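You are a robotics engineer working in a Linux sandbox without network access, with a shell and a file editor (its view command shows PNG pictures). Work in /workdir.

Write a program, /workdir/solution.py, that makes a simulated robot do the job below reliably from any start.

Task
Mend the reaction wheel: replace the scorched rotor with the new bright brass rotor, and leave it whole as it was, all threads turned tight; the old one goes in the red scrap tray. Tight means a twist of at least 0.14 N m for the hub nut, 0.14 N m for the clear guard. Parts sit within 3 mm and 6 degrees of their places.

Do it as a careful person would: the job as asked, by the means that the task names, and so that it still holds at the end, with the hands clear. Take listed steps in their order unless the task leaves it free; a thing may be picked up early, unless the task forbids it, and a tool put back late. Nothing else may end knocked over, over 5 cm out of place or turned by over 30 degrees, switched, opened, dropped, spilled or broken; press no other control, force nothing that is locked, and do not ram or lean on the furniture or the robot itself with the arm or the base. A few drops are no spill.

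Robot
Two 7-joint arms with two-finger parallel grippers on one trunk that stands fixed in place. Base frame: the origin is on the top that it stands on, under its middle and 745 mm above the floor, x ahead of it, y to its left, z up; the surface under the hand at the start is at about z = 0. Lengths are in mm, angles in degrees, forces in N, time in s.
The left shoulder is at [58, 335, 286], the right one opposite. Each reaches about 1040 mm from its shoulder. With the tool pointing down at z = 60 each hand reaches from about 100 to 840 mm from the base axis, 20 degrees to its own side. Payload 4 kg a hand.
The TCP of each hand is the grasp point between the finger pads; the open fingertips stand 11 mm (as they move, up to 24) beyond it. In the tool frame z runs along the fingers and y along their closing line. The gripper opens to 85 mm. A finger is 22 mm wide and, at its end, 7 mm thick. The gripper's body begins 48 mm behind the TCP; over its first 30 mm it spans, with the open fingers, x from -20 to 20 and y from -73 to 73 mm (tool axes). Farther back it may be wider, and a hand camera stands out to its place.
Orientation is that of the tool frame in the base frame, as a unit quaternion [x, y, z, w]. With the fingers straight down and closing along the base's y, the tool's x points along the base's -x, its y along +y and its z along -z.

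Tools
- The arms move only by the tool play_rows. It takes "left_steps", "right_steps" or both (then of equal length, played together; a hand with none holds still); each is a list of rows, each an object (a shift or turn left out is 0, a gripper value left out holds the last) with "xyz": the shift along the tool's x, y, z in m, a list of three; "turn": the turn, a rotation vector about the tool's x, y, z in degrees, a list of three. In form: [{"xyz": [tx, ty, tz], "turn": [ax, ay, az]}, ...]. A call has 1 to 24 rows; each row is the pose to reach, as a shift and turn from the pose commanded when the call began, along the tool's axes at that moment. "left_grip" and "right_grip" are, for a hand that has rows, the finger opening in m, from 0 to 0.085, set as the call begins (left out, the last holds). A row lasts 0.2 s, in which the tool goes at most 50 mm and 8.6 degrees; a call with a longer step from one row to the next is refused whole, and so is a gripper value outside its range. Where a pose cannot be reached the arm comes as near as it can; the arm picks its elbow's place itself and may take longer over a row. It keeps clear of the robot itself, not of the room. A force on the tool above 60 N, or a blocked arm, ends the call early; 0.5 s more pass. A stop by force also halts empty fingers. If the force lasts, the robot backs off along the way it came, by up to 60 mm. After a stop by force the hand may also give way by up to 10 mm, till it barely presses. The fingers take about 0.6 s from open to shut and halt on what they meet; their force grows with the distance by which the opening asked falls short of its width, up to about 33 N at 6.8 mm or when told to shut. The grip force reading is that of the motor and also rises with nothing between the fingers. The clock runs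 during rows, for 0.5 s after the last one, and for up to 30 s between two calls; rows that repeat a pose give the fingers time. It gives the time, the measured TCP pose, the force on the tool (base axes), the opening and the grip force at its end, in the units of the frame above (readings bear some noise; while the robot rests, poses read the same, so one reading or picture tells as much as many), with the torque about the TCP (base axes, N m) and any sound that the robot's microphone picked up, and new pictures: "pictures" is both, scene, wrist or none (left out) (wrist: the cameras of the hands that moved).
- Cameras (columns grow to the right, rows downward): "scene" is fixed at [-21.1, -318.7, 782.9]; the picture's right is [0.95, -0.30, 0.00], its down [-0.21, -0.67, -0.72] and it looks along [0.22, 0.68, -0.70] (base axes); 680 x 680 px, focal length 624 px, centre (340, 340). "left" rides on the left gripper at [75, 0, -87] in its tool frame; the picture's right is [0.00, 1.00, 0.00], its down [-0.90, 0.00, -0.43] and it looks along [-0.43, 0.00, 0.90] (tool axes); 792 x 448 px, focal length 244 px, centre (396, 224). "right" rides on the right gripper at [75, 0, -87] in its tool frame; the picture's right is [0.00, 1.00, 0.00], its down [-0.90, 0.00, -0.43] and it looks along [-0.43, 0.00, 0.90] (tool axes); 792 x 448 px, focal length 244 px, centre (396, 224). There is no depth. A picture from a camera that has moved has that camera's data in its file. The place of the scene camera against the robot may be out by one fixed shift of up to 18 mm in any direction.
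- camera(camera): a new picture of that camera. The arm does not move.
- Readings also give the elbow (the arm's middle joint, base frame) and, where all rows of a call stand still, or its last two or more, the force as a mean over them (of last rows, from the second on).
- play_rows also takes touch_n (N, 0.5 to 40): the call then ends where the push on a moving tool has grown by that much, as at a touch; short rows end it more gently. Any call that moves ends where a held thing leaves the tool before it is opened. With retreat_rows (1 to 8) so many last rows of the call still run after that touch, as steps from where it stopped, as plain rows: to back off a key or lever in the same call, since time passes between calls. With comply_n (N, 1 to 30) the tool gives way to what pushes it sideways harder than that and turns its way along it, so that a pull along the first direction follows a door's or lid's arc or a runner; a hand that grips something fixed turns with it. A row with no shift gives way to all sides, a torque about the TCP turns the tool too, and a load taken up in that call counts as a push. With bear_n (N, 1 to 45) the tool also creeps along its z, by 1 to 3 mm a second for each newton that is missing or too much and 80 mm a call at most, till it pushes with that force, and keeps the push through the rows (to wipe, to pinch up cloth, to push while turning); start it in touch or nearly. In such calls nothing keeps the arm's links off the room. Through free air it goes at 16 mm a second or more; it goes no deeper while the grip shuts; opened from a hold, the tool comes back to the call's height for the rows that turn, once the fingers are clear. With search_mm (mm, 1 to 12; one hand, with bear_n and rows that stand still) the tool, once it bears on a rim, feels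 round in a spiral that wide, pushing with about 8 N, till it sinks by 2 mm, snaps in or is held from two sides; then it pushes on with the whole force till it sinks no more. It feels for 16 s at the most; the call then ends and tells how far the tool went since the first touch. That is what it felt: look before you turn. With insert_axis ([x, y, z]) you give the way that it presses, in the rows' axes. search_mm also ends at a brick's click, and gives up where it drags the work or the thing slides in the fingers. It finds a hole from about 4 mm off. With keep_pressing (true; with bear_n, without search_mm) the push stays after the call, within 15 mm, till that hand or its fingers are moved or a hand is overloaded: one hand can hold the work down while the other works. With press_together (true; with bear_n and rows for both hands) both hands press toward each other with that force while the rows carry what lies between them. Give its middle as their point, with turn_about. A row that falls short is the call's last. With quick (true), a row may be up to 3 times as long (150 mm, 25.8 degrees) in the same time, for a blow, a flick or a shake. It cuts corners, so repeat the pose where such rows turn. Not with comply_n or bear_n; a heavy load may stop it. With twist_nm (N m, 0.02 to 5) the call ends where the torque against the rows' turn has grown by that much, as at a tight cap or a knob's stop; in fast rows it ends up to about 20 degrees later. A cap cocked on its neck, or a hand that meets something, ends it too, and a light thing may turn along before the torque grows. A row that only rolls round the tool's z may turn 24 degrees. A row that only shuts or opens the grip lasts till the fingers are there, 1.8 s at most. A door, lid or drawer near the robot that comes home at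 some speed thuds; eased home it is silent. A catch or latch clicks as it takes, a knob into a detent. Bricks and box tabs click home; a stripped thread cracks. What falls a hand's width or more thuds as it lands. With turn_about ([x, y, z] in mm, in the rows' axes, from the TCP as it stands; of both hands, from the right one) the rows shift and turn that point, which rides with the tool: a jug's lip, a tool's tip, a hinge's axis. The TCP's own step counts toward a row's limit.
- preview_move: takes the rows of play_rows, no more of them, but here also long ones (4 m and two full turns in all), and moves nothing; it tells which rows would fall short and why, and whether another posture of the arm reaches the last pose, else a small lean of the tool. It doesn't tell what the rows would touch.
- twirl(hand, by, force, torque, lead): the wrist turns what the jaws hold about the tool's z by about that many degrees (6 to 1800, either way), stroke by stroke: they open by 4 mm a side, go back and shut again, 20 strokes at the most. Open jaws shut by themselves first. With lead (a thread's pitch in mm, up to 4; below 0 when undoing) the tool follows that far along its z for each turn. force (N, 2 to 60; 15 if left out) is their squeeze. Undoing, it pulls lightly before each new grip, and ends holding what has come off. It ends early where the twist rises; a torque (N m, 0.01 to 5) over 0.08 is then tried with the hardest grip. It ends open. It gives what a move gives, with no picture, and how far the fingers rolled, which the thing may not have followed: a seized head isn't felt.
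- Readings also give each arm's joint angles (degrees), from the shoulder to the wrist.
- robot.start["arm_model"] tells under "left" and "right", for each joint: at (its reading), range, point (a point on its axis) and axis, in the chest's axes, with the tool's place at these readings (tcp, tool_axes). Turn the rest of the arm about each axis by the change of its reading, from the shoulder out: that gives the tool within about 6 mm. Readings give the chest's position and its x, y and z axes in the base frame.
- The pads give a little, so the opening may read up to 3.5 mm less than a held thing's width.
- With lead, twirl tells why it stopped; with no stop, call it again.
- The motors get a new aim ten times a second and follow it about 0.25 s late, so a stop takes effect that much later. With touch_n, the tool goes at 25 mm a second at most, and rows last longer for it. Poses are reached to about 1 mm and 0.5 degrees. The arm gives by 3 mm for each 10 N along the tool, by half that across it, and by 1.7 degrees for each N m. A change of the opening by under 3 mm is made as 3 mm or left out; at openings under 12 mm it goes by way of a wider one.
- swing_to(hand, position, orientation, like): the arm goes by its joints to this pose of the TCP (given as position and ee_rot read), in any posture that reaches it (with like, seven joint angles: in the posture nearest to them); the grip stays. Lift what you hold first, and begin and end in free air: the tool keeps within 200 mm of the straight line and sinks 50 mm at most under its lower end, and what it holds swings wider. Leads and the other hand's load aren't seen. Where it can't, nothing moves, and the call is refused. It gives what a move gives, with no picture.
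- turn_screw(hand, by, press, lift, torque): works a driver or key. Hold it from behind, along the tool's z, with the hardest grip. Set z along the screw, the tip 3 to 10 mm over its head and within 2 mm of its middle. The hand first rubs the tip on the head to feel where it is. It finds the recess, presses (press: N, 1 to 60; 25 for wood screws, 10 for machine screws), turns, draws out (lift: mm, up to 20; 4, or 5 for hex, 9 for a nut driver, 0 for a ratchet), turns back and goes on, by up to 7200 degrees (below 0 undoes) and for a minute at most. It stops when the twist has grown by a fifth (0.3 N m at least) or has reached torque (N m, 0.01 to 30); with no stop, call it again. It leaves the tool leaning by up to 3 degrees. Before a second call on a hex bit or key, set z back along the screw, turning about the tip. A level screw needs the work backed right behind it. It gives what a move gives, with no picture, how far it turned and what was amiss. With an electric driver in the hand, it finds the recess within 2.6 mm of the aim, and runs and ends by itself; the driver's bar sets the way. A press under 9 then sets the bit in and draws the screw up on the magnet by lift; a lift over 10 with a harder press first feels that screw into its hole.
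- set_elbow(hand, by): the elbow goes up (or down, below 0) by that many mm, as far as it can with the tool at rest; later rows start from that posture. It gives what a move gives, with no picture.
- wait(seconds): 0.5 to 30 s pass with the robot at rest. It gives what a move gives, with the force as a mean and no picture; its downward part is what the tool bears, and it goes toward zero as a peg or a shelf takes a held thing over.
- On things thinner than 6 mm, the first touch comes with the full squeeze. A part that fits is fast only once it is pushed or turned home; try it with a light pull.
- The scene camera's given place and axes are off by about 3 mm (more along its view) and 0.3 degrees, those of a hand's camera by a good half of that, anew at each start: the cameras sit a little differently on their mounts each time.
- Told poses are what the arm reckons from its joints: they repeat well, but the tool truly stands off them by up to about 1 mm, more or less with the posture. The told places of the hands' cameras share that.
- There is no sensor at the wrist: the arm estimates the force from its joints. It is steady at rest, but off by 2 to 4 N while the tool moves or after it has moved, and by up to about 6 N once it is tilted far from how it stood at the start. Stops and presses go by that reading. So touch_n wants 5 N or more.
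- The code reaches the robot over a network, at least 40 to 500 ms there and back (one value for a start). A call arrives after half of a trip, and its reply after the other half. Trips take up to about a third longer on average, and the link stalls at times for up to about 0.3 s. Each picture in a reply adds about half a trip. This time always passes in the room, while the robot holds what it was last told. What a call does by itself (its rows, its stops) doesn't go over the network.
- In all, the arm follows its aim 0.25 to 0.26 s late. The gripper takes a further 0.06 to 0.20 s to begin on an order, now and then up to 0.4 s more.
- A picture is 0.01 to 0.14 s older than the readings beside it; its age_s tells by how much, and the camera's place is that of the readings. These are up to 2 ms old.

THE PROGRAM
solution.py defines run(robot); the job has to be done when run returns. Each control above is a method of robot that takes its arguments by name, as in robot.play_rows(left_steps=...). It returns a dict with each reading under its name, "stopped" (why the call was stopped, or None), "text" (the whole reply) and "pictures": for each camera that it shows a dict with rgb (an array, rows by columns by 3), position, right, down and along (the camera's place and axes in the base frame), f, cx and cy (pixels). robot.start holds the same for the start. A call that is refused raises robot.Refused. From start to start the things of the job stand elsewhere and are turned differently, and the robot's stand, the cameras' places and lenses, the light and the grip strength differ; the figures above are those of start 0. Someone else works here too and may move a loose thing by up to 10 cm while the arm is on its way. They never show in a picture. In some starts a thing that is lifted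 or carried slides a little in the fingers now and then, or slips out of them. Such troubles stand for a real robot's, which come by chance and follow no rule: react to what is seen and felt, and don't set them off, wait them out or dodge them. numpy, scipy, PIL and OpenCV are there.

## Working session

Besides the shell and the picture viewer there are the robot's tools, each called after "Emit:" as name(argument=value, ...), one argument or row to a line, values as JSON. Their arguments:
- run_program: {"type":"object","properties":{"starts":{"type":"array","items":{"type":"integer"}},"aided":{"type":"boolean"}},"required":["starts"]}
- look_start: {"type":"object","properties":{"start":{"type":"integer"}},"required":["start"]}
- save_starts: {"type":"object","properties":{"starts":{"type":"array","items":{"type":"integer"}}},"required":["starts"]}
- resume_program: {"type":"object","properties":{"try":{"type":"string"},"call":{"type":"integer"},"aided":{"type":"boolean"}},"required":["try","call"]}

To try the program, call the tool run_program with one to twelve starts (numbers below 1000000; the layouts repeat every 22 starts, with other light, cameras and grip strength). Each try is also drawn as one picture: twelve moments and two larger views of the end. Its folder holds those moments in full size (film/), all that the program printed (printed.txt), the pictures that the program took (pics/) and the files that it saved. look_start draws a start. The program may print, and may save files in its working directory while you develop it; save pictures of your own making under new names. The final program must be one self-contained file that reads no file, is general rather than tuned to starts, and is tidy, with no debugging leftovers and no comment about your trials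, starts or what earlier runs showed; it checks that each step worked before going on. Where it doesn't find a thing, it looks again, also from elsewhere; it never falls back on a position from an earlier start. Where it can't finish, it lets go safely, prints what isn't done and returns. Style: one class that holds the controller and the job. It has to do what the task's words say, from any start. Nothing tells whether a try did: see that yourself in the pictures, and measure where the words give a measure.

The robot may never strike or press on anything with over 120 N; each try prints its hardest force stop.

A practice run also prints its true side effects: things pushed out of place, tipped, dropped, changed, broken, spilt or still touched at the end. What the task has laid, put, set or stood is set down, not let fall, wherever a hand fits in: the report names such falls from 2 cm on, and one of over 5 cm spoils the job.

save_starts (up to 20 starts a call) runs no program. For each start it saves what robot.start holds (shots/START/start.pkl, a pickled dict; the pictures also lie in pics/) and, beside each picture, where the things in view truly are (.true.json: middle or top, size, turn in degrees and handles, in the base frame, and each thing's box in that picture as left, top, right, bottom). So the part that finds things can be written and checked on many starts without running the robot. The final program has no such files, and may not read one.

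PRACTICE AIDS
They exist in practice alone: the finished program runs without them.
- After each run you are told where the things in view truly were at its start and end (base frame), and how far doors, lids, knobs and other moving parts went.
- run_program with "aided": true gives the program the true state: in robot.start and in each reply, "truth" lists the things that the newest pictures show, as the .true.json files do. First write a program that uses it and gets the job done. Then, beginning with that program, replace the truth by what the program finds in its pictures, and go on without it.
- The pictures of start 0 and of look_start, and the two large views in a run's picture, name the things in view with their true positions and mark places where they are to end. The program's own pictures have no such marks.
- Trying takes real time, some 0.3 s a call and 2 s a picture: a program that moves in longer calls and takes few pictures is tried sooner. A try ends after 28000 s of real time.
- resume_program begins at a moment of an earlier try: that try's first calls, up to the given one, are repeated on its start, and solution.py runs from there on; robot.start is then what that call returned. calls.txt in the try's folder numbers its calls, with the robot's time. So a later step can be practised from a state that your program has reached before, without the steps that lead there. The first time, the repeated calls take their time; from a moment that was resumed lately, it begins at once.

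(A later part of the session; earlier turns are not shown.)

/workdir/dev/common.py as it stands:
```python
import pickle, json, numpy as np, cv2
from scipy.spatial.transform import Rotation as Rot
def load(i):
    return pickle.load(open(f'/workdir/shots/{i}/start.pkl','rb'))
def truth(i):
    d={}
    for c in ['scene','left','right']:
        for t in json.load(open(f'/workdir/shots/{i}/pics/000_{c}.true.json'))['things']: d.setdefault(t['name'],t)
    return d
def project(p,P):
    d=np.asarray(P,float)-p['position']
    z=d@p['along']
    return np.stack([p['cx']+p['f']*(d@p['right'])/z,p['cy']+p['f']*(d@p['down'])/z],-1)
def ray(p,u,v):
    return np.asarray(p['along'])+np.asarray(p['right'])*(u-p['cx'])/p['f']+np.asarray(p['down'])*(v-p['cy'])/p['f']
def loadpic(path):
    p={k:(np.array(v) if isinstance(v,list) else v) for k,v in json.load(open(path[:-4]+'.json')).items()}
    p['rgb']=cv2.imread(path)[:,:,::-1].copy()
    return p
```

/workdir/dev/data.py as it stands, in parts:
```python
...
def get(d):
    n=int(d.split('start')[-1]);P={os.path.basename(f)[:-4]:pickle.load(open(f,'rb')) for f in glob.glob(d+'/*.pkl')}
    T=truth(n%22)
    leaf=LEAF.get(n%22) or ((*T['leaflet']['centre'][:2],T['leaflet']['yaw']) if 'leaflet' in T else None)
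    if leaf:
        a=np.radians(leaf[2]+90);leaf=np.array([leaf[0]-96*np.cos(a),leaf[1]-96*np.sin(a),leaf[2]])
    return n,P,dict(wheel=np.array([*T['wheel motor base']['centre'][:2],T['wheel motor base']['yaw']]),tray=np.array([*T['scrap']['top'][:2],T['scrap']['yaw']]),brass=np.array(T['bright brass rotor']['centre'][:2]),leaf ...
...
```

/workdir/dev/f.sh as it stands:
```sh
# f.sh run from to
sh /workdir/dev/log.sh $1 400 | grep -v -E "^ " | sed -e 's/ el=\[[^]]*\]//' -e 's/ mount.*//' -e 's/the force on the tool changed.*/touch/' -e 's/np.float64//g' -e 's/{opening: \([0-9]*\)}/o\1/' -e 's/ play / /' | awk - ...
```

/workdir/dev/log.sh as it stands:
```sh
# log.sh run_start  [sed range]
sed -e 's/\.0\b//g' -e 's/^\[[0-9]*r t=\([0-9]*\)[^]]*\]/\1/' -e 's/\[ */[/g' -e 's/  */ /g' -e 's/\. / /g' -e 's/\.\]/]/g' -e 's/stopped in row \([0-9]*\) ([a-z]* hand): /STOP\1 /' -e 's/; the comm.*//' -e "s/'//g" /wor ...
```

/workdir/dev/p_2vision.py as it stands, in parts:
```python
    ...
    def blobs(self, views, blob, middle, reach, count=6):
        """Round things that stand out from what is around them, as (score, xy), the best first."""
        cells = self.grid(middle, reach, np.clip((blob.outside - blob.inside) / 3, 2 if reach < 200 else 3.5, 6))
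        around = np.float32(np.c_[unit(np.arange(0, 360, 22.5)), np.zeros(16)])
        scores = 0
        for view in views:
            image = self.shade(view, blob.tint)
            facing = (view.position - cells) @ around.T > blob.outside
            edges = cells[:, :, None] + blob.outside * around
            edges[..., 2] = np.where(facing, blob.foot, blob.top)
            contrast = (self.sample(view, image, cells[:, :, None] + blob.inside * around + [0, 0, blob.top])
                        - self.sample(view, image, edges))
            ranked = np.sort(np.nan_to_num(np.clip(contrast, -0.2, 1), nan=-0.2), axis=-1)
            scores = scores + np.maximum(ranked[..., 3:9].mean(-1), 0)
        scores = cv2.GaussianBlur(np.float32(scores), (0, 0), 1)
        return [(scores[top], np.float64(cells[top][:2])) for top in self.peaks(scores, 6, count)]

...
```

```bash
cd /workdir && grep -n "start_thread\|is_tight\|PROBE" runs/017_start17/log.txt runs/017_start16/log.txt runs/017_start5/log.txt | cut -c1-330; sh dev/f.sh 017_start17 930 1130 120 | tail -150
```

```text
runs/017_start17/log.txt:721:[1018r t=703.0] > start_thread nut
runs/017_start17/log.txt:772:[1135r t=762.9] > is_tight nut
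runs/017_start17/log.txt:781:[1167r t=777.0] < is_tight False
runs/017_start17/log.txt:899:[1472r t=938.3] > is_tight nut
runs/017_start17/log.txt:908:[1498r t=953.1] < is_tight False
runs/017_start17/log.txt:921:[1517r t=964.1] > is_tight nut
runs/017_start17/log.txt:930:[1532r t=972.2] < is_tight .
runs/017_start17/log.txt:956:[1552r t=989.0] > start_thread guard
runs/017_start17/log.txt:1049:[1760r t=1108.3] > is_tight guard
runs/017_start17/log.txt:1058:[1775r t=1116.3] < is_tight .
runs/017_start16/log.txt:36:[76r t=55.1] PROBE guard first undo
runs/017_start16/log.txt:39:[136r t=82.1] PROBED 2:-0.21 4:-0.04 6:0.07 8:0.00 10:0.04 12:-0.01 14:-0.04 16:-0.07 18:0.04 20:-0.06 22:0.00 24:-0.03 26:-0.04 28:0.09 30:0.07 32:0.09 34:0.06 36:0.03 38:0.18 40:0.03 w 33.6 release drop 0.0
runs/017_start16/log.txt:141:[290r t=202.8] PROBE nut first undo
runs/017_start16/log.txt:144:[350r t=229.6] PROBED 2:-0.22 4:-0.12 6:0.02 8:0.04 10:0.02 12:-0.03 14:-0.15 16:-0.15 18:-0.29 20:-0.17 22:-0.14 24:-0.20 26:-0.22 28:-0.09 30:-0.09 32:-0.13 34:0.04 36:-0.04 38:0.02 40:0.12 w 22.3 release drop -0.06
runs/017_start16/log.txt:760:[1233r t=791.7] > start_thread nut
runs/017_start16/log.txt:810:[1299r t=830.1] > start_thread nut
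runs/017_start16/log.txt:902:[1507r t=940.9] > is_tight nut
runs/017_start16/log.txt:911:[1534r t=954.4] < is_tight False
runs/017_start16/log.txt:928:[1571r t=976.2] > is_tight nut
runs/017_start16/log.txt:937:[1596r t=989.3] < is_tight False
runs/017_start16/log.txt:978:[1697r t=1042.4] > is_tight nut
runs/017_start16/log.txt:987:[1719r t=1056.3] < is_tight False
runs/017_start16/log.txt:1004:[1767r t=1080.0] > is_tight nut
runs/017_start16/log.txt:1013:[1780r t=1087.2] < is_tight .
runs/017_start16/log.txt:1038:[1801r t=1104.3] > start_thread guard
runs/017_start5/log.txt:36:[78r t=58.1] PROBE guard first undo
runs/017_start5/log.txt:39:[134r t=85.4] PROBED 2:-0.26 4:-0.26 6:-0.23 8:-0.20 10:-0.22 12:-0.16 14:-0.15 16:-0.05 18:-0.02 20:-0.02 22:0.03 24:0.02 26:0.04 28:0.12 30:0.13 32:0.13 34:0.07 36:0.04 38:0.00 40:-0.02 w 34.0 release drop -0.03
runs/017_start5/log.txt:138:[280r t=201.4] PROBE nut first undo
runs/017_start5/log.txt:141:[291r t=207.8] PROBED 2:-0.31 4:-0.42 6:-0.53 w 22.1 release drop -0.23
931 13 l p=[237.9 154.6 84.7] h=36 F=[-1.8 0.3 0.5] Tz=-0.23 w=37.2 
932 1 l p=[238.1 154.2 84.9] h=36 F=[-1.3 0 0.1] Tz=-0.18 w=37.2 
933 1 l p=[237.9 154.5 84.7] h=36 F=[-1.3 0 -0.1] Tz=-0.14 w=37.2 
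934 2 o0 l p=[237.5 155.1 84.7] h=36 F=[-0.3 0.7 2.1] Tz=-0.03 w=23.6 
935 2 l p=[237.5 155 84.6] h=36 F=[-1.5 1.8 13.2] Tz=-0.03 w=23.6 
938 33 {twist_nm: 0.35} l p=[238.2 154.7 83.6] h=8 F=[-2.5 0.6 0.2] Tz=0.01 w=22.9 STOP8 the torque grew by the amount a
938 < roll (STOP8 the torque grew by the amount asked
938 > is_tight nut
939 2 o37 l p=[238.2 154.7 83.6] h=8 F=[-1.8 1 -0.5] Tz=-0.11 w=37.5 
941 6 l p=[237.7 154.7 84.5] h=-39 F=[-2.7 -1.7 1.9] Tz=0.01 w=37.5 
942 1 l p=[237.7 154.9 84.5] h=-39 F=[-2.7 -1.8 1.8] Tz=0.02 w=37.5 
943 2 o0 l p=[237.8 155.1 84.7] h=-38 F=[0.9 0.1 0.4] Tz=0.06 w=22.9 
944 2 l p=[237.8 155.1 84.7] h=-38 F=[-0.1 0.5 9.2] Tz=0.13 w=22.9 
953 27 {twist_nm: 0.35} l p=[238.2 154.7 83.2] h=-62 F=[-2.4 -0.1 3.4] Tz=0.08 w=23.9 
953 < roll (None, (-24))
953 < is_tight False
954 2 o37 l p=[238.3 154.7 81.9] h=-63 F=[-4 0.5 1.5] Tz=-0.09 w=36.9 
957 10 l p=[237.6 155.2 84.9] h=36 F=[-1.1 0.1 -0.2] Tz=-0.11 w=36.9 
957 snap 60 wheel [238, 155, 34] y-124 | brass rotor [238, 155, 38] y144 | disc [238, 155, 52] y-116 | nut [238, 155, 65
957 wheel [238.1 154.8 55.5]
958 1 l p=[237.8 155.1 85 ] h=36 F=[-1.2 0 -0.1] Tz=-0.11 w=36.9 
960 2 o0 l p=[238.3 154.2 85.1] h=36 F=[-2.3 0.3 1.6] Tz=-0.27 w=23.9 
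961 2 l p=[238.3 154.2 85 ] h=36 F=[-3.4 1.5 12.3] Tz=-0.26 w=23.9 
964 33 {twist_nm: 0.35} l p=[239 154.6 82.7] h=11 F=[-0.7 0.7 1.2] Tz=-0.25 w=22 STOP7 the torque grew by the amount ask
964 < roll (STOP7 the torque grew by the amount asked
964 > is_tight nut
965 2 o37 l p=[239 154.6 82.7] h=12 F=[-1.2 0.6 0.5] Tz=-0.14 w=37.2 
967 6 l p=[238.2 154.3 84.6] h=-38 F=[-2.3 0.1 0.6] Tz=-0.14 w=37.2 
968 1 l p=[238.2 154.4 84.9] h=-39 F=[-1.1 0.2 -0.2] Tz=-0.08 w=37.2 
969 2 o0 l p=[238.1 154.3 84.9] h=-38 F=[-2 -0.6 1 ] Tz=0.02 w=22.9 
970 2 l p=[238.1 154.3 84.9] h=-38 F=[-2.7 0.3 9.9] Tz=0.11 w=22.9 
972 27 {twist_nm: 0.35} l p=[238.2 154.5 84.8] h=-38 F=[-2.2 -0.9 2 ] Tz=0.16 w=22.9 STOP4 the torque grew by the amount
972 < roll (STOP4 the torque grew by the amount asked
972 < is_tight .
973 2 o37 l p=[238.2 154.5 84.7] h=-39 F=[-2 0.5 0.2] Tz=-0.01 w=36.9 
975 6 l p=[238.3 155 114.9] h=-39 F=[-2.2 -0.3 -0.5] Tz=-0.33 w=36.9 
975 > fetch guard left
975 > sight_part guard ([249 -82.7 94.7],-65,0)
975 > hover [249 -82.7 0 ] ([249 -82.7 94.7],-65,0)
978 7 o85 l p=[217.2 -13.9 154.3] h=-66 F=[-2.6 -0.2 0 ] Tz=-0.17 w=84.9 
978 > see_part guard [249 -82.7 0 ] .
978 snap 61 wheel [239, 155, 34] y-124 | brass rotor [238, 155, 38] y144 | disc [239, 155, 52] y-116 | nut [239, 155, 65
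978 < outline (array([248.2, -81 , 0 ]), (0.9))
978 < outline (array([248., -81., 0]), (1))
978 < see_part [248 -81 0]
978 < sight_part .
978 > take guard [248 -81 0] -65.4 0
979 2 o48 l p=[248.5 -82.3 131.8] h=-66 F=[-2.8 -1.9 0.3] Tz=-0.12 w=48 
980 1 l p=[248.5 -81.1 118 ] h=-66 F=[-2.9 1.3 0.1] Tz=-0.01 w=48 
981 1 l p=[248.3 -81 117.7] h=-66 F=[-3.1 1.3 0 ] Tz=0 w=48 
984 10 {touch_n: 8} l p=[247.4 -80.8 94.3] h=-66 F=[-2.2 0 1.4] Tz=-0.19 w=48 
985 1 l p=[247.5 -80.9 94.7] h=-66 F=[-2.2 -0.1 1.3] Tz=-0.19 w=48 
987 2 o0 l p=[247.6 -80.9 94.8] h=-66 F=[-1.6 -0.1 -0.4] Tz=-0.23 w=33.5 
989 6 l p=[247.7 -80.7 119.5] h=-66 F=[-1.8 0.8 -1.6] Tz=-0.09 w=33.5 
989 < fetch True
989 > start_thread guard
989 > hover [238.1 154.8 55.5] ([237.8 154.6 182.7],36,0) (0, 30)
993 15 l p=[176.3 110.5 181.5] h=36 F=[-0.3 -0.2 -1.1] Tz=-0.28 w=33.5 
993 snap 62 wheel [239, 155, 34] y-124 | brass rotor [238, 155, 38] y144 | disc [239, 155, 52] y-116 | nut [239, 155, 65
993 wheel [238.6 154.4 55.6]
996 9 l p=[238.3 154.7 183.1] h=36 F=[-1.8 0.4 -0.8] Tz=-0.03 w=33.5 
999 10 l p=[238.9 154 125.1] h=36 F=[-1.3 0.6 0 ] Tz=-0.18 w=33.5 
1000 1 l p=[238.7 154 124.9] h=36 F=[-0.9 0.3 -0.2] Tz=-0.14 w=33.5 
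1002 8 {touch_n: 6} l p=[237.9 154.2 111.5] h=36 F=[-3 1 1.8] Tz=-0.03 w=33.5 STOP7 touch
1002 < lower 4.8
1003 1 l p=[237.9 154.2 111.5] h=36 F=[-3.3 1.4 4.6] Tz=-0.07 w=33.5 
1007 18 l p=[239 155.1 110.9] h=-114 F=[-0.8 4.2 4.2] Tz=-0.01 w=33.5 
1007 < roll (None, (-150))
1007 > comes_along 5
1008 3 l p=[238.3 154 111.5] h=-114 F=[-1.7 -0.1 -11.1] Tz=-0.25 w=33.5 
1009 3 l p=[238.7 153.8 111 ] h=-114 F=[-3.8 0.8 3.6] Tz=-0.17 w=33.5 
1009 < comes_along False
1011 2 o48 l p=[238.7 153.8 111 ] h=-114 F=[-2.1 -0.5 1 ] Tz=-0.24 w=48.4 
1012 2 o48 l p=[238.7 153.8 111 ] h=-114 F=[-2.1 -0.6 1.1] Tz=-0.24 w=48.4 
1016 13 l p=[239.1 153.7 110.9] h=36 F=[-0.9 0.2 -0.6] Tz=0.05 w=48.4 
1016 snap 63 wheel [239, 153, 34] y-124 | brass rotor [238, 153, 38] y144 | disc [239, 154, 52] y-116 | nut [239, 153, 6
1016 wheel [238.2 153.4 55.8]
1017 1 l p=[239.2 153.7 111 ] h=36 F=[-0.7 0 -0.7] Tz=0.04 w=48.4 
1018 1 l p=[238.7 153.4 111 ] h=36 F=[-1 -0.9 -0.8] Tz=-0.08 w=48.4 
1019 2 o0 l p=[238.9 153.3 111 ] h=36 F=[-0.7 -0.8 -0.6] Tz=-0.13 w=34.1 
1020 2 l p=[238.9 153.3 111 ] h=36 F=[-2.3 0.2 9.8] Tz=-0.14 w=34.1 
1025 18 {twist_nm: 0.35} l p=[238.3 152.6 110.6] h=-114 F=[-3.4 2.4 9.1] Tz=-0.06 w=34.1 
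1025 < roll (None, (-150))
1026 2 o48 l p=[238.3 152.7 110.5] h=-114 F=[-2 1.1 0.6] Tz=-0.09 w=47.7 
1030 13 l p=[238.2 153 110.2] h=36 F=[-1.4 -1.5 0.7] Tz=-0.14 w=47.7 
1031 1 l p=[238.4 153 110.3] h=36 F=[-1.3 -1.4 0.7] Tz=-0.15 w=47.7 
1032 2 o0 l p=[238.4 152.9 110.4] h=36 F=[-0.5 -0.8 0.8] Tz=-0.24 w=34.1 
1033 2 l p=[238.4 152.9 110.4] h=36 F=[-2.5 0.5 12 ] Tz=-0.21 w=34.1 
1040 18 {twist_nm: 0.35} l p=[238.8 153.3 109.7] h=-114 F=[-1.9 -1 7.1] Tz=0.02 w=34.1 
1040 < roll (None, (-150))
1041 2 o48 l p=[238.8 153.3 109.6] h=-114 F=[-1.2 -0.5 -0.9] Tz=0 w=47.7 
1045 13 l p=[238.6 153.6 109.7] h=36 F=[-1.1 -1.1 0 ] Tz=-0.12 w=47.7 
1045 1 l p=[238.6 153.6 109.7] h=36 F=[-1.1 -1.1 0.2] Tz=-0.11 w=47.7 
1047 2 o0 l p=[239.1 153.3 109.9] h=37 F=[-0.6 -2.3 -0.8] Tz=-0.12 w=33.2 
1048 2 l p=[239.1 153.3 109.9] h=37 F=[-2 -1.2 9.1] Tz=-0.09 w=33.2 
1052 18 {twist_nm: 0.35} l p=[238.5 152.8 109.2] h=-114 F=[-2 1.2 8.5] Tz=-0.11 w=33.2 
1052 < roll (None, (-150))
1054 2 o48 l p=[238.5 152.8 109.2] h=-114 F=[-2 1.1 0.4] Tz=-0.09 w=48.4 
1057 13 l p=[238 153.6 109.4] h=36 F=[-1.1 0.7 0.6] Tz=-0.05 w=48.4 
1057 snap 64 wheel [239, 153, 34] y-124 | brass rotor [238, 153, 38] y144 | disc [239, 154, 52] y-116 | nut [239, 153, 6
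1057 wheel [238.5 153.5 55.7]
1058 1 l p=[238.2 153.6 109.4] h=36 F=[-1 0.9 0.6] Tz=-0.04 w=48.4 
1060 2 o0 l p=[238.4 153.3 109.6] h=36 F=[-0.9 0.6 0.8] Tz=-0.14 w=34.1 
1061 2 l p=[238.5 153.3 109.6] h=36 F=[-2.4 1.8 11.3] Tz=-0.13 w=34.1 
1065 18 {twist_nm: 0.35} l p=[238.5 153.1 108.9] h=-113 F=[-3.7 0.1 7.5] Tz=-0.11 w=34.1 
1065 < roll (None, (-150))
1067 2 o48 l p=[238.5 153.2 108.9] h=-113 F=[-2.2 -0.5 -1.2] Tz=-0.12 w=47.7 
1070 13 l p=[238.2 153.5 108.7] h=37 F=[-1.4 -0.2 0 ] Tz=-0.1 w=47.7 
1071 1 l p=[238.4 153.4 108.8] h=36 F=[-1.4 -0.3 0 ] Tz=-0.11 w=47.7 
1073 2 o0 l p=[238.5 153.2 109 ] h=36 F=[-0.8 -0.7 1.2] Tz=-0.16 w=33.5 
1074 2 l p=[238.6 153.2 109 ] h=36 F=[-3.2 1.4 15.4] Tz=-0.16 w=33.5 
1078 18 {twist_nm: 0.35} l p=[238.5 153.3 108.5] h=-114 F=[-3.1 0.4 11.4] Tz=-0.03 w=33.5 
1078 < roll (None, (-150))
1080 2 o48 l p=[238.5 153.4 108.5] h=-114 F=[-1.7 -0.5 0 ] Tz=-0.04 w=47.7 
1083 13 l p=[238.8 154 107.9] h=37 F=[-1.1 1.5 0.1] Tz=-0.23 w=47.7 
1084 1 l p=[239 153.7 107.9] h=36 F=[-2.1 0.4 0.2] Tz=-0.21 w=47.7 
1086 2 o0 l p=[239 153.7 108.1] h=36 F=[-2.1 1.9 -0.3] Tz=-0.11 w=33.5 
1087 2 l p=[239 153.7 108.1] h=36 F=[-3.6 2.9 10.1] Tz=-0.13 w=33.5 
1095 33 {twist_nm: 0.35} l p=[238.3 152.9 107.1] h=-114 F=[-4 -1.8 8.6] Tz=-0.07 w=33.5 
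1095 < roll (None, (-150))
1097 2 o48 l p=[238.2 152.9 107.2] h=-114 F=[-0.9 -0.8 -0.2] Tz=-0.09 w=48.4 
1100 13 l p=[239.1 153.4 107.3] h=36 F=[-2.7 0.7 -0.1] Tz=-0.2 w=48.4 
1100 snap 65 wheel [239, 153, 34] y-124 | brass rotor [238, 153, 38] y144 | disc [239, 154, 52] y-116 | nut [239, 153, 6
1100 wheel [238.5 153.7 55.7]
1101 1 l p=[238.5 154.4 107.2] h=36 F=[-1.6 1.1 -1.4] Tz=-0.01 w=48.4 
1102 1 l p=[238.4 154.3 107.3] h=36 F=[-0.3 0.7 -1.1] Tz=-0.01 w=48.4 
1104 2 o0 l p=[239 153.2 107.3] h=36 F=[-1.4 1.2 -0.2] Tz=-0.09 w=34.1 
1105 2 l p=[239 153.2 107.3] h=36 F=[-3 2.2 10.4] Tz=-0.05 w=34.1 
1108 33 {twist_nm: 0.35} l p=[239.5 153.2 107.1] h=5 F=[-2.9 -0.9 1.5] Tz=-0.2 w=34.1 STOP9 the torque grew by the amoun
1108 < roll (STOP9 the torque grew by the amount asked
1108 > is_tight guard
1109 2 o48 l p=[239.5 153.2 107 ] h=5 F=[-2 -1 -0.1] Tz=-0.18 w=48 
1111 6 l p=[238.8 153.5 107.2] h=-39 F=[0.3 -0.5 -1 ] Tz=-0.06 w=48 
1112 1 l p=[238.5 153.6 107.1] h=-38 F=[0.4 -0.1 -0.7] Tz=-0.08 w=48 
1113 2 o0 l p=[238.6 153.6 107.1] h=-38 F=[-1.1 0.2 0.1] Tz=-0.12 w=34.1 
1114 2 l p=[238.6 153.6 107.1] h=-38 F=[-2.4 1.5 9.1] Tz=-0.12 w=34.1 
1116 27 {twist_nm: 0.35} l p=[238.6 153.6 107.1] h=-40 F=[-1.5 1.1 0.1] Tz=-0.1 w=34.1 STOP4 the torque grew by the amou
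1116 < roll (STOP4 the torque grew by the amount asked
1116 < is_tight .
1117 2 o48 l p=[238.6 153.6 107 ] h=-40 F=[-1 1.1 -0.9] Tz=-0.12 w=47.7 
1119 6 l p=[238.4 153.5 142.1] h=-40 F=[-0.6 -0.6 -0.7] Tz=-0.09 w=47.7 
1124 19 l p=[59.6 639.6 400.1] h=90 F=[-1.2 0.5 -2 ] Tz=-0.04 w=47.7 
1129 ## end
```

```bash
cd /workdir && cat dev/data.py; python3 - <<'E'
import json,glob,collections
c=collections.Counter()
for f in glob.glob('shots/*/pics/*.true.json')+glob.glob('shots/*/*.true.json'):
    d=json.load(open(f))
    for t in (d if isinstance(d,list) else d.get('things',d.get('truth',[]))):
        c[t['name']]+=1
print(c)
E
grep -E "< roll|start_thread|take_off|comes_along" runs/017_start17/log.txt | sed -e 's/np.float64//' -e 's/stopped in row.*, (/STOP (/' -e 's/^\[[^]]*\]//' | tr '\n' ' ' | sed -e 's/< roll//g' -e 's/(None, //g' | cut -c1-2500
```

```text
from common import *
import glob,os
np.set_printoptions(precision=2,suppress=True,linewidth=220)
RUNS=sorted(glob.glob('/workdir/runs/01[45]_start*'),key=lambda d:int(d.split('start')[-1])%22)
LEAF={2:(-242,-310,75),13:(-213,-208,99)}
def get(d):
    n=int(d.split('start')[-1]);P={os.path.basename(f)[:-4]:pickle.load(open(f,'rb')) for f in glob.glob(d+'/*.pkl')}
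    T=truth(n%22)
    leaf=LEAF.get(n%22) or ((*T['leaflet']['centre'][:2],T['leaflet']['yaw']) if 'leaflet' in T else None)
    if leaf:
        a=np.radians(leaf[2]+90);leaf=np.array([leaf[0]-96*np.cos(a),leaf[1]-96*np.sin(a),leaf[2]])
    return n,P,dict(wheel=np.array([*T['wheel motor base']['centre'][:2],T['wheel motor base']['yaw']]),tray=np.array([*T['scrap']['top'][:2],T['scrap']['yaw']]),brass=np.array(T['bright brass rotor']['centre'][:2]),leaf=leaf)
exec(''.join(open(f).read() for f in sorted(glob.glob('/workdir/dev/p_*.py'))))
class R: pass
def mender(n):
    r=R();r.start=load(n%22);return Mender(r)
def fake(m,h,p,w=85):
    s=m.robot.start;q=s['pictures'][h];A=lambda p:np.stack([p[k] for k in('right','down','along')],1)
    R0=Rot.from_quat(s[h+'_ee_rot']).as_matrix();off=R0.T@(q['position']-s[h+'_position']);Rm=A(p)@A(q).T@R0
    Rm=Rot.from_matrix(Rm);m.now=dict(m.now,**{h+'_position':p['position']-Rm.apply(off),h+'_ee_rot':Rm.as_quat(),h+'_gripper_width':w});m.hand=h
    return m.view(h,p)
def view(m,P,k): return fake(m,P[k]['cam'],P[k]['pic'])
Counter({'wheel motor base': 66, 'bright brass rotor': 66, 'encoder disc': 66, 'clear guard': 66, 'scorched rotor': 66, 'scrap': 66, 'red scrap tray': 63, 'leaflet': 54, 'hub nut': 51, 'microfibre cloth': 6, 'bronze filter': 6, 'top tool chest drawer': 3})
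 > take_off guard   (150.0))   (150.0))   (150.0))   (150.0))   (150.0))   (150.0))   (150.0))  > comes_along  < comes_along False   (150.0))  > comes_along  < comes_along True  > take_off nut   (150.0))   (150.0))   (150.0))   (150.0))   (150.0))   (150.0))   (150.0))   (150.0))   (150.0))   (150.0))   (150.0))   (150.0))   (150.0))  > comes_along  < comes_along False   (150.0))  > comes_along  < comes_along False   (150.0))  > comes_along  < comes_along True  > take_off disc  > take_off scorched rotor  > start_thread nut   (-150.0))  > comes_along 5  < comes_along False   (-150.0))   (-150.0))   ('STOP (-68.4))   (-24.0))   (-150.0))   (-150.0))   (-150.0))   (-150.0))   (-150.0))   (-150.0))   (-150.0))   (-150.0))   (-150.0))   (-150.0))   (-150.0))   ('STOP (-28.8))   (-24.0))   ('STOP (-25.1))   ('STOP (0.5))  > start_thread guard   (-150.0))  > comes_along 5  < comes_along False   (-150.0))   (-150.0))   (-150.0))   (-150.0))   (-150.0))   (-150.0))   ('STOP (-31.3))   ('STOP (-0.9)) 
```

View /workdir/runs/017_start16/film.png

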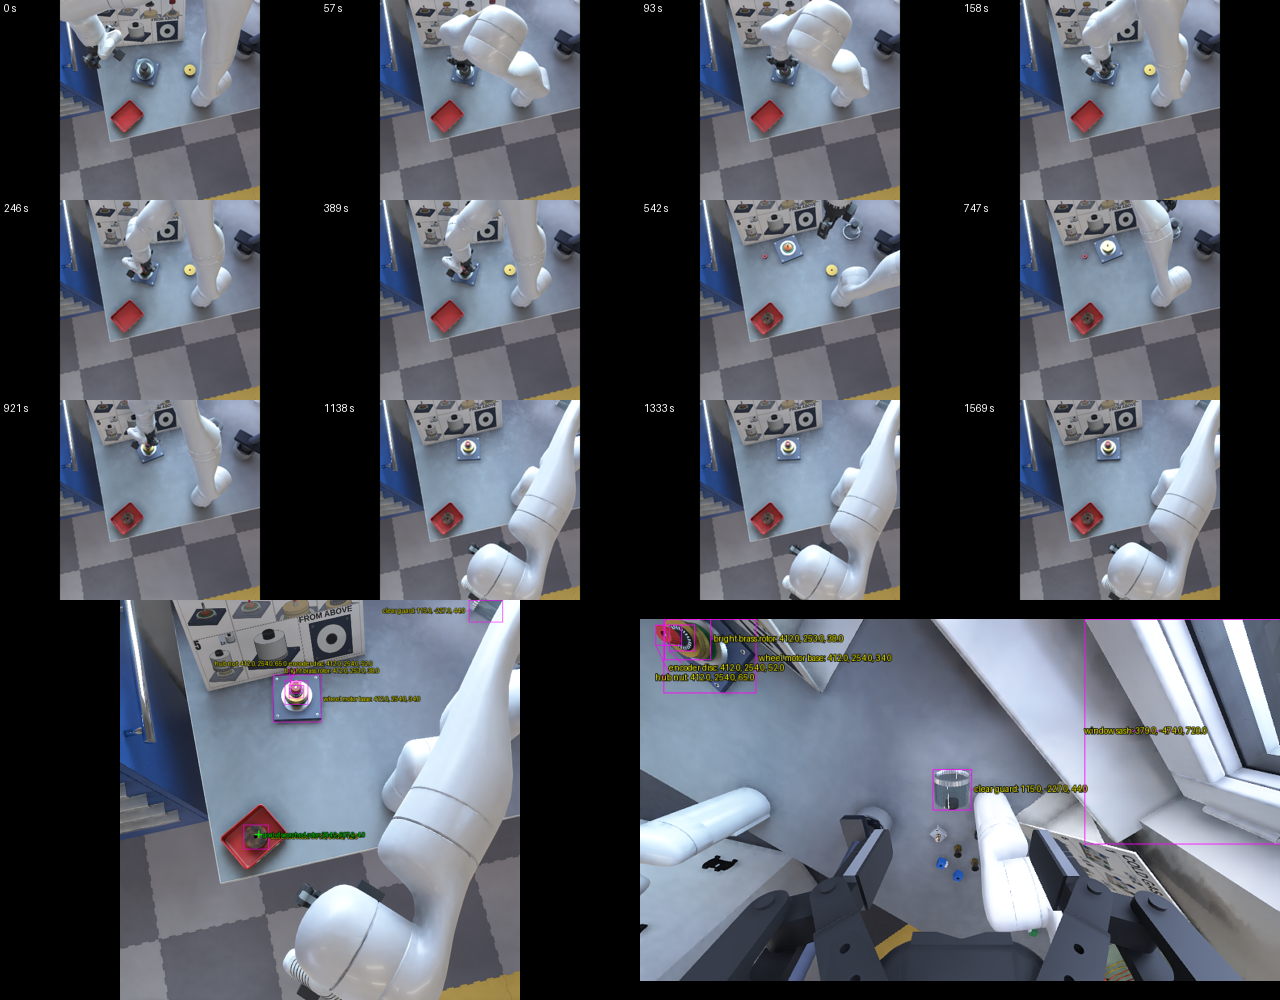

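```bash
cd /workdir && sh dev/f.sh 017_start16 775 850 200 | head -80; grep -n "snap" runs/017_start16/log.txt | sed -n '48,62p' | cut -c1-300
```

```text
776 2 o36 l p=[412.4 254.8 73.4] h=12 F=[0.3 -2.4 -0.4] Tz=0.25 w=36.1 [stops so far: 1, the hardest at 66 N]
777 6 l p=[412.2 254.9 102.5] h=12 F=[-0.1 -1.3 -1.2] Tz=0.25 w=36.1 [stops so far: 1, the hardest at 66 N]
777 > fetch nut left
777 > sight_part nut ([491 352.1 25.4],-7,0)
777 > hover [491 352.1 0 ] ([491 352.1 25.4],-7,0)
780 9 o85 l p=[415.7 361.6 85.6] h=-7 F=[0 -1 -0.1] Tz=0.08 w=85.1 [stops so far: 1, the hardest at 66 N]
780 > see_part nut [491 352.1 0 ] .
780 snap 61 wheel [413, 255, 34] y145 | brass rotor [414, 255, 38] y-89 | disc [413, 255, 52] y-95 | nut [491, 353, 6] y58 | guard [187, 0, 43] y53 | scorched rotor [301, 606, 12] y151
780 < outline (array([490.8, 352.8, 0 ]), (1))
780 < see_part [490.8 352.8 0 ]
780 < sight_part .
780 > take nut [490.8 352.8 0 ] -7 0
783 2 o37 l p=[491.3 352.5 58.6] h=-7 F=[-0.3 -1.7 -0.2] Tz=0.07 w=37.3 [stops so far: 1, the hardest at 66 N]
784 1 l p=[491.1 352.9 43.7] h=-7 F=[0.2 -2.3 -0.4] Tz=0.09 w=37.3 [stops so far: 1, the hardest at 66 N]
786 8 {touch_n: 8} l p=[490.9 353.6 25.4] h=-7 F=[0.4 -1.9 0 ] Tz=0.38 w=37.3 [stops so far: 1, the hardest at 66 N]
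787 1 l p=[490.8 353.5 25.5] h=-7 F=[0.4 -2 -0.1] Tz=0.39 w=37.3 [stops so far: 1, the hardest at 66 N]
787 1 l p=[490.8 353.6 25.6] h=-7 F=[0.3 -1.7 -0.1] Tz=0.38 w=37.3 [stops so far: 1, the hardest at 66 N]
788 1 l p=[491.3 352.1 25.6] h=-7 F=[1.4 -1.2 -0.8] Tz=0.31 w=37.3 [stops so far: 1, the hardest at 66 N]
789 2 o0 l p=[491.3 352 25.5] h=-7 F=[1.1 -0.9 -0.6] Tz=0.41 w=22.3 [stops so far: 1, the hardest at 66 N]
791 6 l p=[490.9 352.4 50.4] h=-7 F=[0.6 -1.4 -1.9] Tz=0.2 w=22.3 [stops so far: 1, the hardest at 66 N]
791 < fetch True
791 > start_thread nut
791 > hover [413.5 254.8 55.3] ([413.5 255.4 113.4],87,0) (0, 30)
797 22 l p=[411.1 217.7 113.7] h=87 F=[0.6 -1.9 -1.2] Tz=0.05 w=22.3 [stops so far: 1, the hardest at 66 N]
797 snap 62 wheel [413, 255, 34] y145 | brass rotor [414, 255, 38] y-89 | disc [413, 255, 52] y-95 | nut [411, 218, 98] y154 | guard [187, 0, 43] y53 | scorched rotor [301, 606, 12] y151
797 wheel [413.5 254.5 55.3]
799 2 l p=[414 254.6 113.2] h=87 F=[0.4 -2.4 -1.1] Tz=0.06 w=22.1 [stops so far: 1, the hardest at 66 N]
800 2 l p=[413.8 255.3 104.8] h=87 F=[1.2 -1.8 -0.8] Tz=0.4 w=22.1 [stops so far: 1, the hardest at 66 N]
802 8 {touch_n: 6} l p=[413.2 254.9 88.6] h=87 F=[0.6 -2.2 3.6] Tz=0.16 w=22.1 [stops so far: 1, the hardest at 66 N]
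802 > recover .
804 6 l p=[413.4 255 113.2] h=87 F=[0.4 -1.9 -1.1] Tz=-0.07 w=22.1 [stops so far: 1, the hardest at 66 N]
804 > park
804 > hover [491 352 0] ([491.6 351.9 25.4],-7,0)
809 19 l p=[416.3 361.7 85 ] h=-7 F=[-0.4 -2.5 -0.8] Tz=0.24 w=22.1 [stops so far: 1, the hardest at 66 N]
809 snap 63 wheel [411, 255, 34] y145 | brass rotor [411, 255, 38] y-89 | disc [411, 255, 52] y-96 | nut [416, 362, 72] y61 | guard [187, 0, 43] y53 | scorched rotor [301, 606, 12] y151
809 > set_down [491 352 0] -7.1 0
811 6 l p=[491.7 350.7 65.3] h=-7 F=[-0.7 -0.7 0.9] Tz=0.1 w=22.1 [stops so far: 1, the hardest at 66 N]
812 2 l p=[491.5 352.1 43.9] h=-7 F=[0.5 -1.3 -0.1] Tz=0.29 w=22.1 [stops so far: 1, the hardest at 66 N]
815 10 {touch_n: 6} l p=[492.2 351.8 24 ] h=-7 F=[0.4 -2.6 1.3] Tz=0.3 w=22.1 STOP10 touch
815 < lower 4.6
816 2 o37 l p=[492.2 351.7 23.9] h=-7 F=[0.8 -2.6 0.7] Tz=0.31 w=37.3 [stops so far: 1, the hardest at 66 N]
818 6 l p=[491.4 351.9 54.6] h=-7 F=[0.5 -1.3 -1.2] Tz=0.26 w=37.3 [stops so far: 1, the hardest at 66 N]
818 < set_down True
818 > fetch nut left
818 > sight_part nut ([491.6 351.9 25.4],-7,0)
818 > hover [491.6 351.9 0 ] ([491.6 351.9 25.4],-7,0)
820 2 o85 l p=[416.4 361 84.6] h=-7 F=[1.6 -1.5 -1.2] Tz=0.17 w=85.1 [stops so far: 1, the hardest at 66 N]
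820 > see_part nut [491.6 351.9 0 ] .
820 snap 64 wheel [411, 255, 34] y145 | brass rotor [411, 255, 38] y-89 | disc [411, 255, 52] y-96 | nut [492, 352, 6] y60 | guard [187, 0, 43] y53 | scorched rotor [301, 606, 12] y151
820 < outline (array([491.8, 352 , 0 ]), (1))
820 < see_part [491.8 352 0 ]
820 < sight_part .
820 > take nut [491.8 352 0 ] -7.1 0
823 2 o37 l p=[491.6 352.2 58.9] h=-7 F=[0.2 -1.6 0.4] Tz=0.01 w=36.8 [stops so far: 1, the hardest at 66 N]
823 1 l p=[492 352 43.7] h=-7 F=[0.7 -1.4 0.6] Tz=0.24 w=36.8 [stops so far: 1, the hardest at 66 N]
826 8 {touch_n: 8} l p=[492.1 352.1 26.2] h=-7 F=[0.8 -1.4 0.7] Tz=0.09 w=36.8 [stops so far: 1, the hardest at 66 N]
826 1 l p=[491.9 352.1 26.1] h=-7 F=[0.7 -1.3 0.8] Tz=0.08 w=36.8 [stops so far: 1, the hardest at 66 N]
828 2 o0 l p=[492 352.1 26 ] h=-7 F=[0.9 -1.5 0.3] Tz=0.05 w=22.1 [stops so far: 1, the hardest at 66 N]
830 6 l p=[492.1 352.2 50.8] h=-7 F=[0.3 -1.1 -0.5] Tz=0.17 w=22.1 [stops so far: 1, the hardest at 66 N]
830 < fetch True
830 > start_thread nut
830 > hover [413.5 254.5 55.3] ([413.5 254.7 113.4],87,0) (0, 30)
835 22 l p=[411.4 217.2 113.2] h=87 F=[0.5 -0.6 -1 ] Tz=0.3 w=22.1 [stops so far: 1, the hardest at 66 N]
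835 snap 65 wheel [411, 255, 34] y145 | brass rotor [411, 255, 38] y-89 | disc [411, 255, 52] y-96 | nut [411, 218, 94] y154 | guard [187, 0, 43] y53 | scorched rotor [301, 606, 12] y151
835 wheel [410.7 254.7 55.1]
837 2 l p=[411.1 254.7 113.8] h=87 F=[-0.1 -3.1 -0.4] Tz=0.18 w=22.1 [stops so far: 1, the hardest at 66 N]
838 2 l p=[410.6 254.9 104.9] h=87 F=[0 -1.7 -1 ] Tz=0.26 w=22.1 [stops so far: 1, the hardest at 66 N]
840 8 {touch_n: 6} l p=[410.6 255.1 92.2] h=87 F=[0.5 -1.7 0.3] Tz=0.06 w=22.1 STOP8 touch
840 < lower 4.8
841 1 l p=[410.7 255.2 92.2] h=87 F=[-0.5 -1.9 1.6] Tz=0.02 w=22.1 [stops so far: 1, the hardest at 66 N]
845 18 l p=[410.6 255.4 91.7] h=-64 F=[0.4 -0.8 3.9] Tz=0.24 w=22.1 [stops so far: 1, the hardest at 66 N]
845 < roll (None, (-150))
845 > comes_along 5
847 3 l p=[410.1 255.4 91.7] h=-64 F=[1.3 -0.9 -8 ] Tz=0.28 w=22.1 [stops so far: 1, the hardest at 66 N]
848 3 l p=[410.4 254.7 91.7] h=-64 F=[0 -0.7 3.4] Tz=0.25 w=22.1 [stops so far: 1, the hardest at 66 N]
848 < comes_along False
849 2 o37 l p=[410.4 254.5 89.7] h=-64 F=[1.9 -0.9 0.7] Tz=0.33 w=37.3 [stops so far: 1, the hardest at 66 N]
850 2 o37 l p=[410.4 254.6 89.7] h=-64 F=[1.9 -1 0.5] Tz=0.31 w=37.3 [stops so far: 1, the hardest at 66 N]
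521:[943r t=586.1] snap 48 wheel [413.0, 255.0, 34.0] y145.0 | brass rotor [166.0, 236.0, 8.0] y-127.0 | disc [299.0, -48.0, 6.0] y157.0 | nut [491.0, 353.0, 6.0] y58.0 | guard [187.0, 0.0, 43.0] y53.0 | scorched rotor [301.0, 606.0, 12.0] y151.0
530:[948r t=589.7] snap 49 wheel [413.0, 255.0, 34.0] y145.0 | brass rotor [166.0, 236.0, 8.0] y-127.0 | disc [299.0, -48.0, 6.0] y157.0 | guard [187.0, 0.0, 43.0] y53.0 | scorched rotor [301.0, 606.0, 12.0] y151.0
539:[954r t=595.1] snap 50 wheel [413.0, 255.0, 34.0] y145.0 | brass rotor [166.0, 236.0, 8.0] y-127.0 | disc [299.0, -48.0, 6.0] y157.0 | guard [187.0, 0.0, 43.0] y53.0 | scorched rotor [301.0, 606.0, 12.0] y151.0
553:[966r t=603.8] snap 51 wheel [413.0, 255.0, 34.0] y145.0 | brass rotor [166.0, 236.0, 8.0] y-127.0 | disc [299.0, -48.0, 6.0] y157.0 | guard [187.0, 0.0, 43.0] y53.0 | scorched rotor [301.0, 606.0, 12.0] y151.0
571:[988r t=621.5] snap 52 wheel [413.0, 255.0, 34.0] y145.0 | brass rotor [267.0, -187.0, 68.0] y-171.0 | disc [299.0, -48.0, 6.0] y157.0 | guard [187.0, 0.0, 43.0] y53.0 | scorched rotor [301.0, 606.0, 12.0] y151.0
589:[1015r t=642.5] snap 53 wheel [413.0, 255.0, 34.0] y145.0 | brass rotor [329.0, -145.0, 8.0] y-171.0 | disc [299.0, -48.0, 6.0] y157.0 | guard [187.0, 0.0, 43.0] y53.0 | scorched rotor [301.0, 606.0, 12.0] y151.0
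620:[1042r t=663.5] snap 54 wheel [413.0, 255.0, 34.0] y145.0 | brass rotor [232.0, 169.0, 8.0] y-118.0 | disc [299.0, -48.0, 6.0] y157.0 | guard [187.0, 0.0, 43.0] y53.0 | scorched rotor [301.0, 606.0, 12.0] y151.0
633:[1052r t=672.1] snap 55 wheel [413.0, 255.0, 34.0] y145.0 | brass rotor [232.0, 169.0, 8.0] y-118.0 | disc [299.0, -48.0, 6.0] y157.0 | guard [187.0, 0.0, 43.0] y53.0 | scorched rotor [301.0, 606.0, 12.0] y151.0
650:[1077r t=689.2] snap 56 wheel [413.0, 255.0, 34.0] y145.0 | brass rotor [268.0, -187.0, 67.0] y-156.0 | disc [299.0, -48.0, 6.0] y157.0 | guard [187.0, 0.0, 43.0] y53.0 | scorched rotor [301.0, 606.0, 12.0] y151.0
668:[1105r t=709.5] snap 57 wheel [413.0, 255.0, 34.0] y145.0 | brass rotor [330.0, -145.0, 8.0] y-157.0 | disc [299.0, -48.0, 6.0] y157.0 | guard [187.0, 0.0, 43.0] y53.0 | scorched rotor [301.0, 606.0, 12.0] y151.0
689:[1135r t=728.3] snap 58 wheel [413.0, 255.0, 34.0] y145.0 | brass rotor [340.0, 240.0, 96.0] y-85.0 | disc [299.0, -48.0, 6.0] y157.0 | guard [187.0, 0.0, 43.0] y53.0 | scorched rotor [301.0, 606.0, 12.0] y151.0
705:[1164r t=747.2] snap 59 wheel [413.0, 255.0, 34.0] y145.0 | brass rotor [413.0, 255.0, 38.0] y-89.0 | disc [299.0, -48.0, 6.0] y157.0 | guard [187.0, 0.0, 43.0] y53.0 | scorched rotor [301.0, 606.0, 12.0] y151.0
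726:[1192r t=765.6] snap 60 wheel [413.0, 255.0, 34.0] y145.0 | brass rotor [413.0, 255.0, 38.0] y-89.0 | disc [340.0, 240.0, 94.0] y-95.0 | guard [187.0, 0.0, 43.0] y53.0 | scorched rotor [301.0, 606.0, 12.0] y151.0
744:[1218r t=780.8] snap 61 wheel [413.0, 255.0, 34.0] y145.0 | brass rotor [414.0, 255.0, 38.0] y-89.0 | disc [413.0, 255.0, 52.0] y-95.0 | nut [491.0, 353.0, 6.0] y58.0 | guard [187.0, 0.0, 43.0] y53.0 | scorched rotor [301.0, 606.0, 12.0] y151.0
765:[1246r t=797.3] snap 62 wheel [413.0, 255.0, 34.0] y145.0 | brass rotor [414.0, 255.0, 38.0] y-89.0 | disc [413.0, 255.0, 52.0] y-95.0 | nut [411.0, 218.0, 98.0] y154.0 | guard [187.0, 0.0, 43.0] y53.0 | scorched rotor [301.0, 606.0, 12.0] y151.0
```

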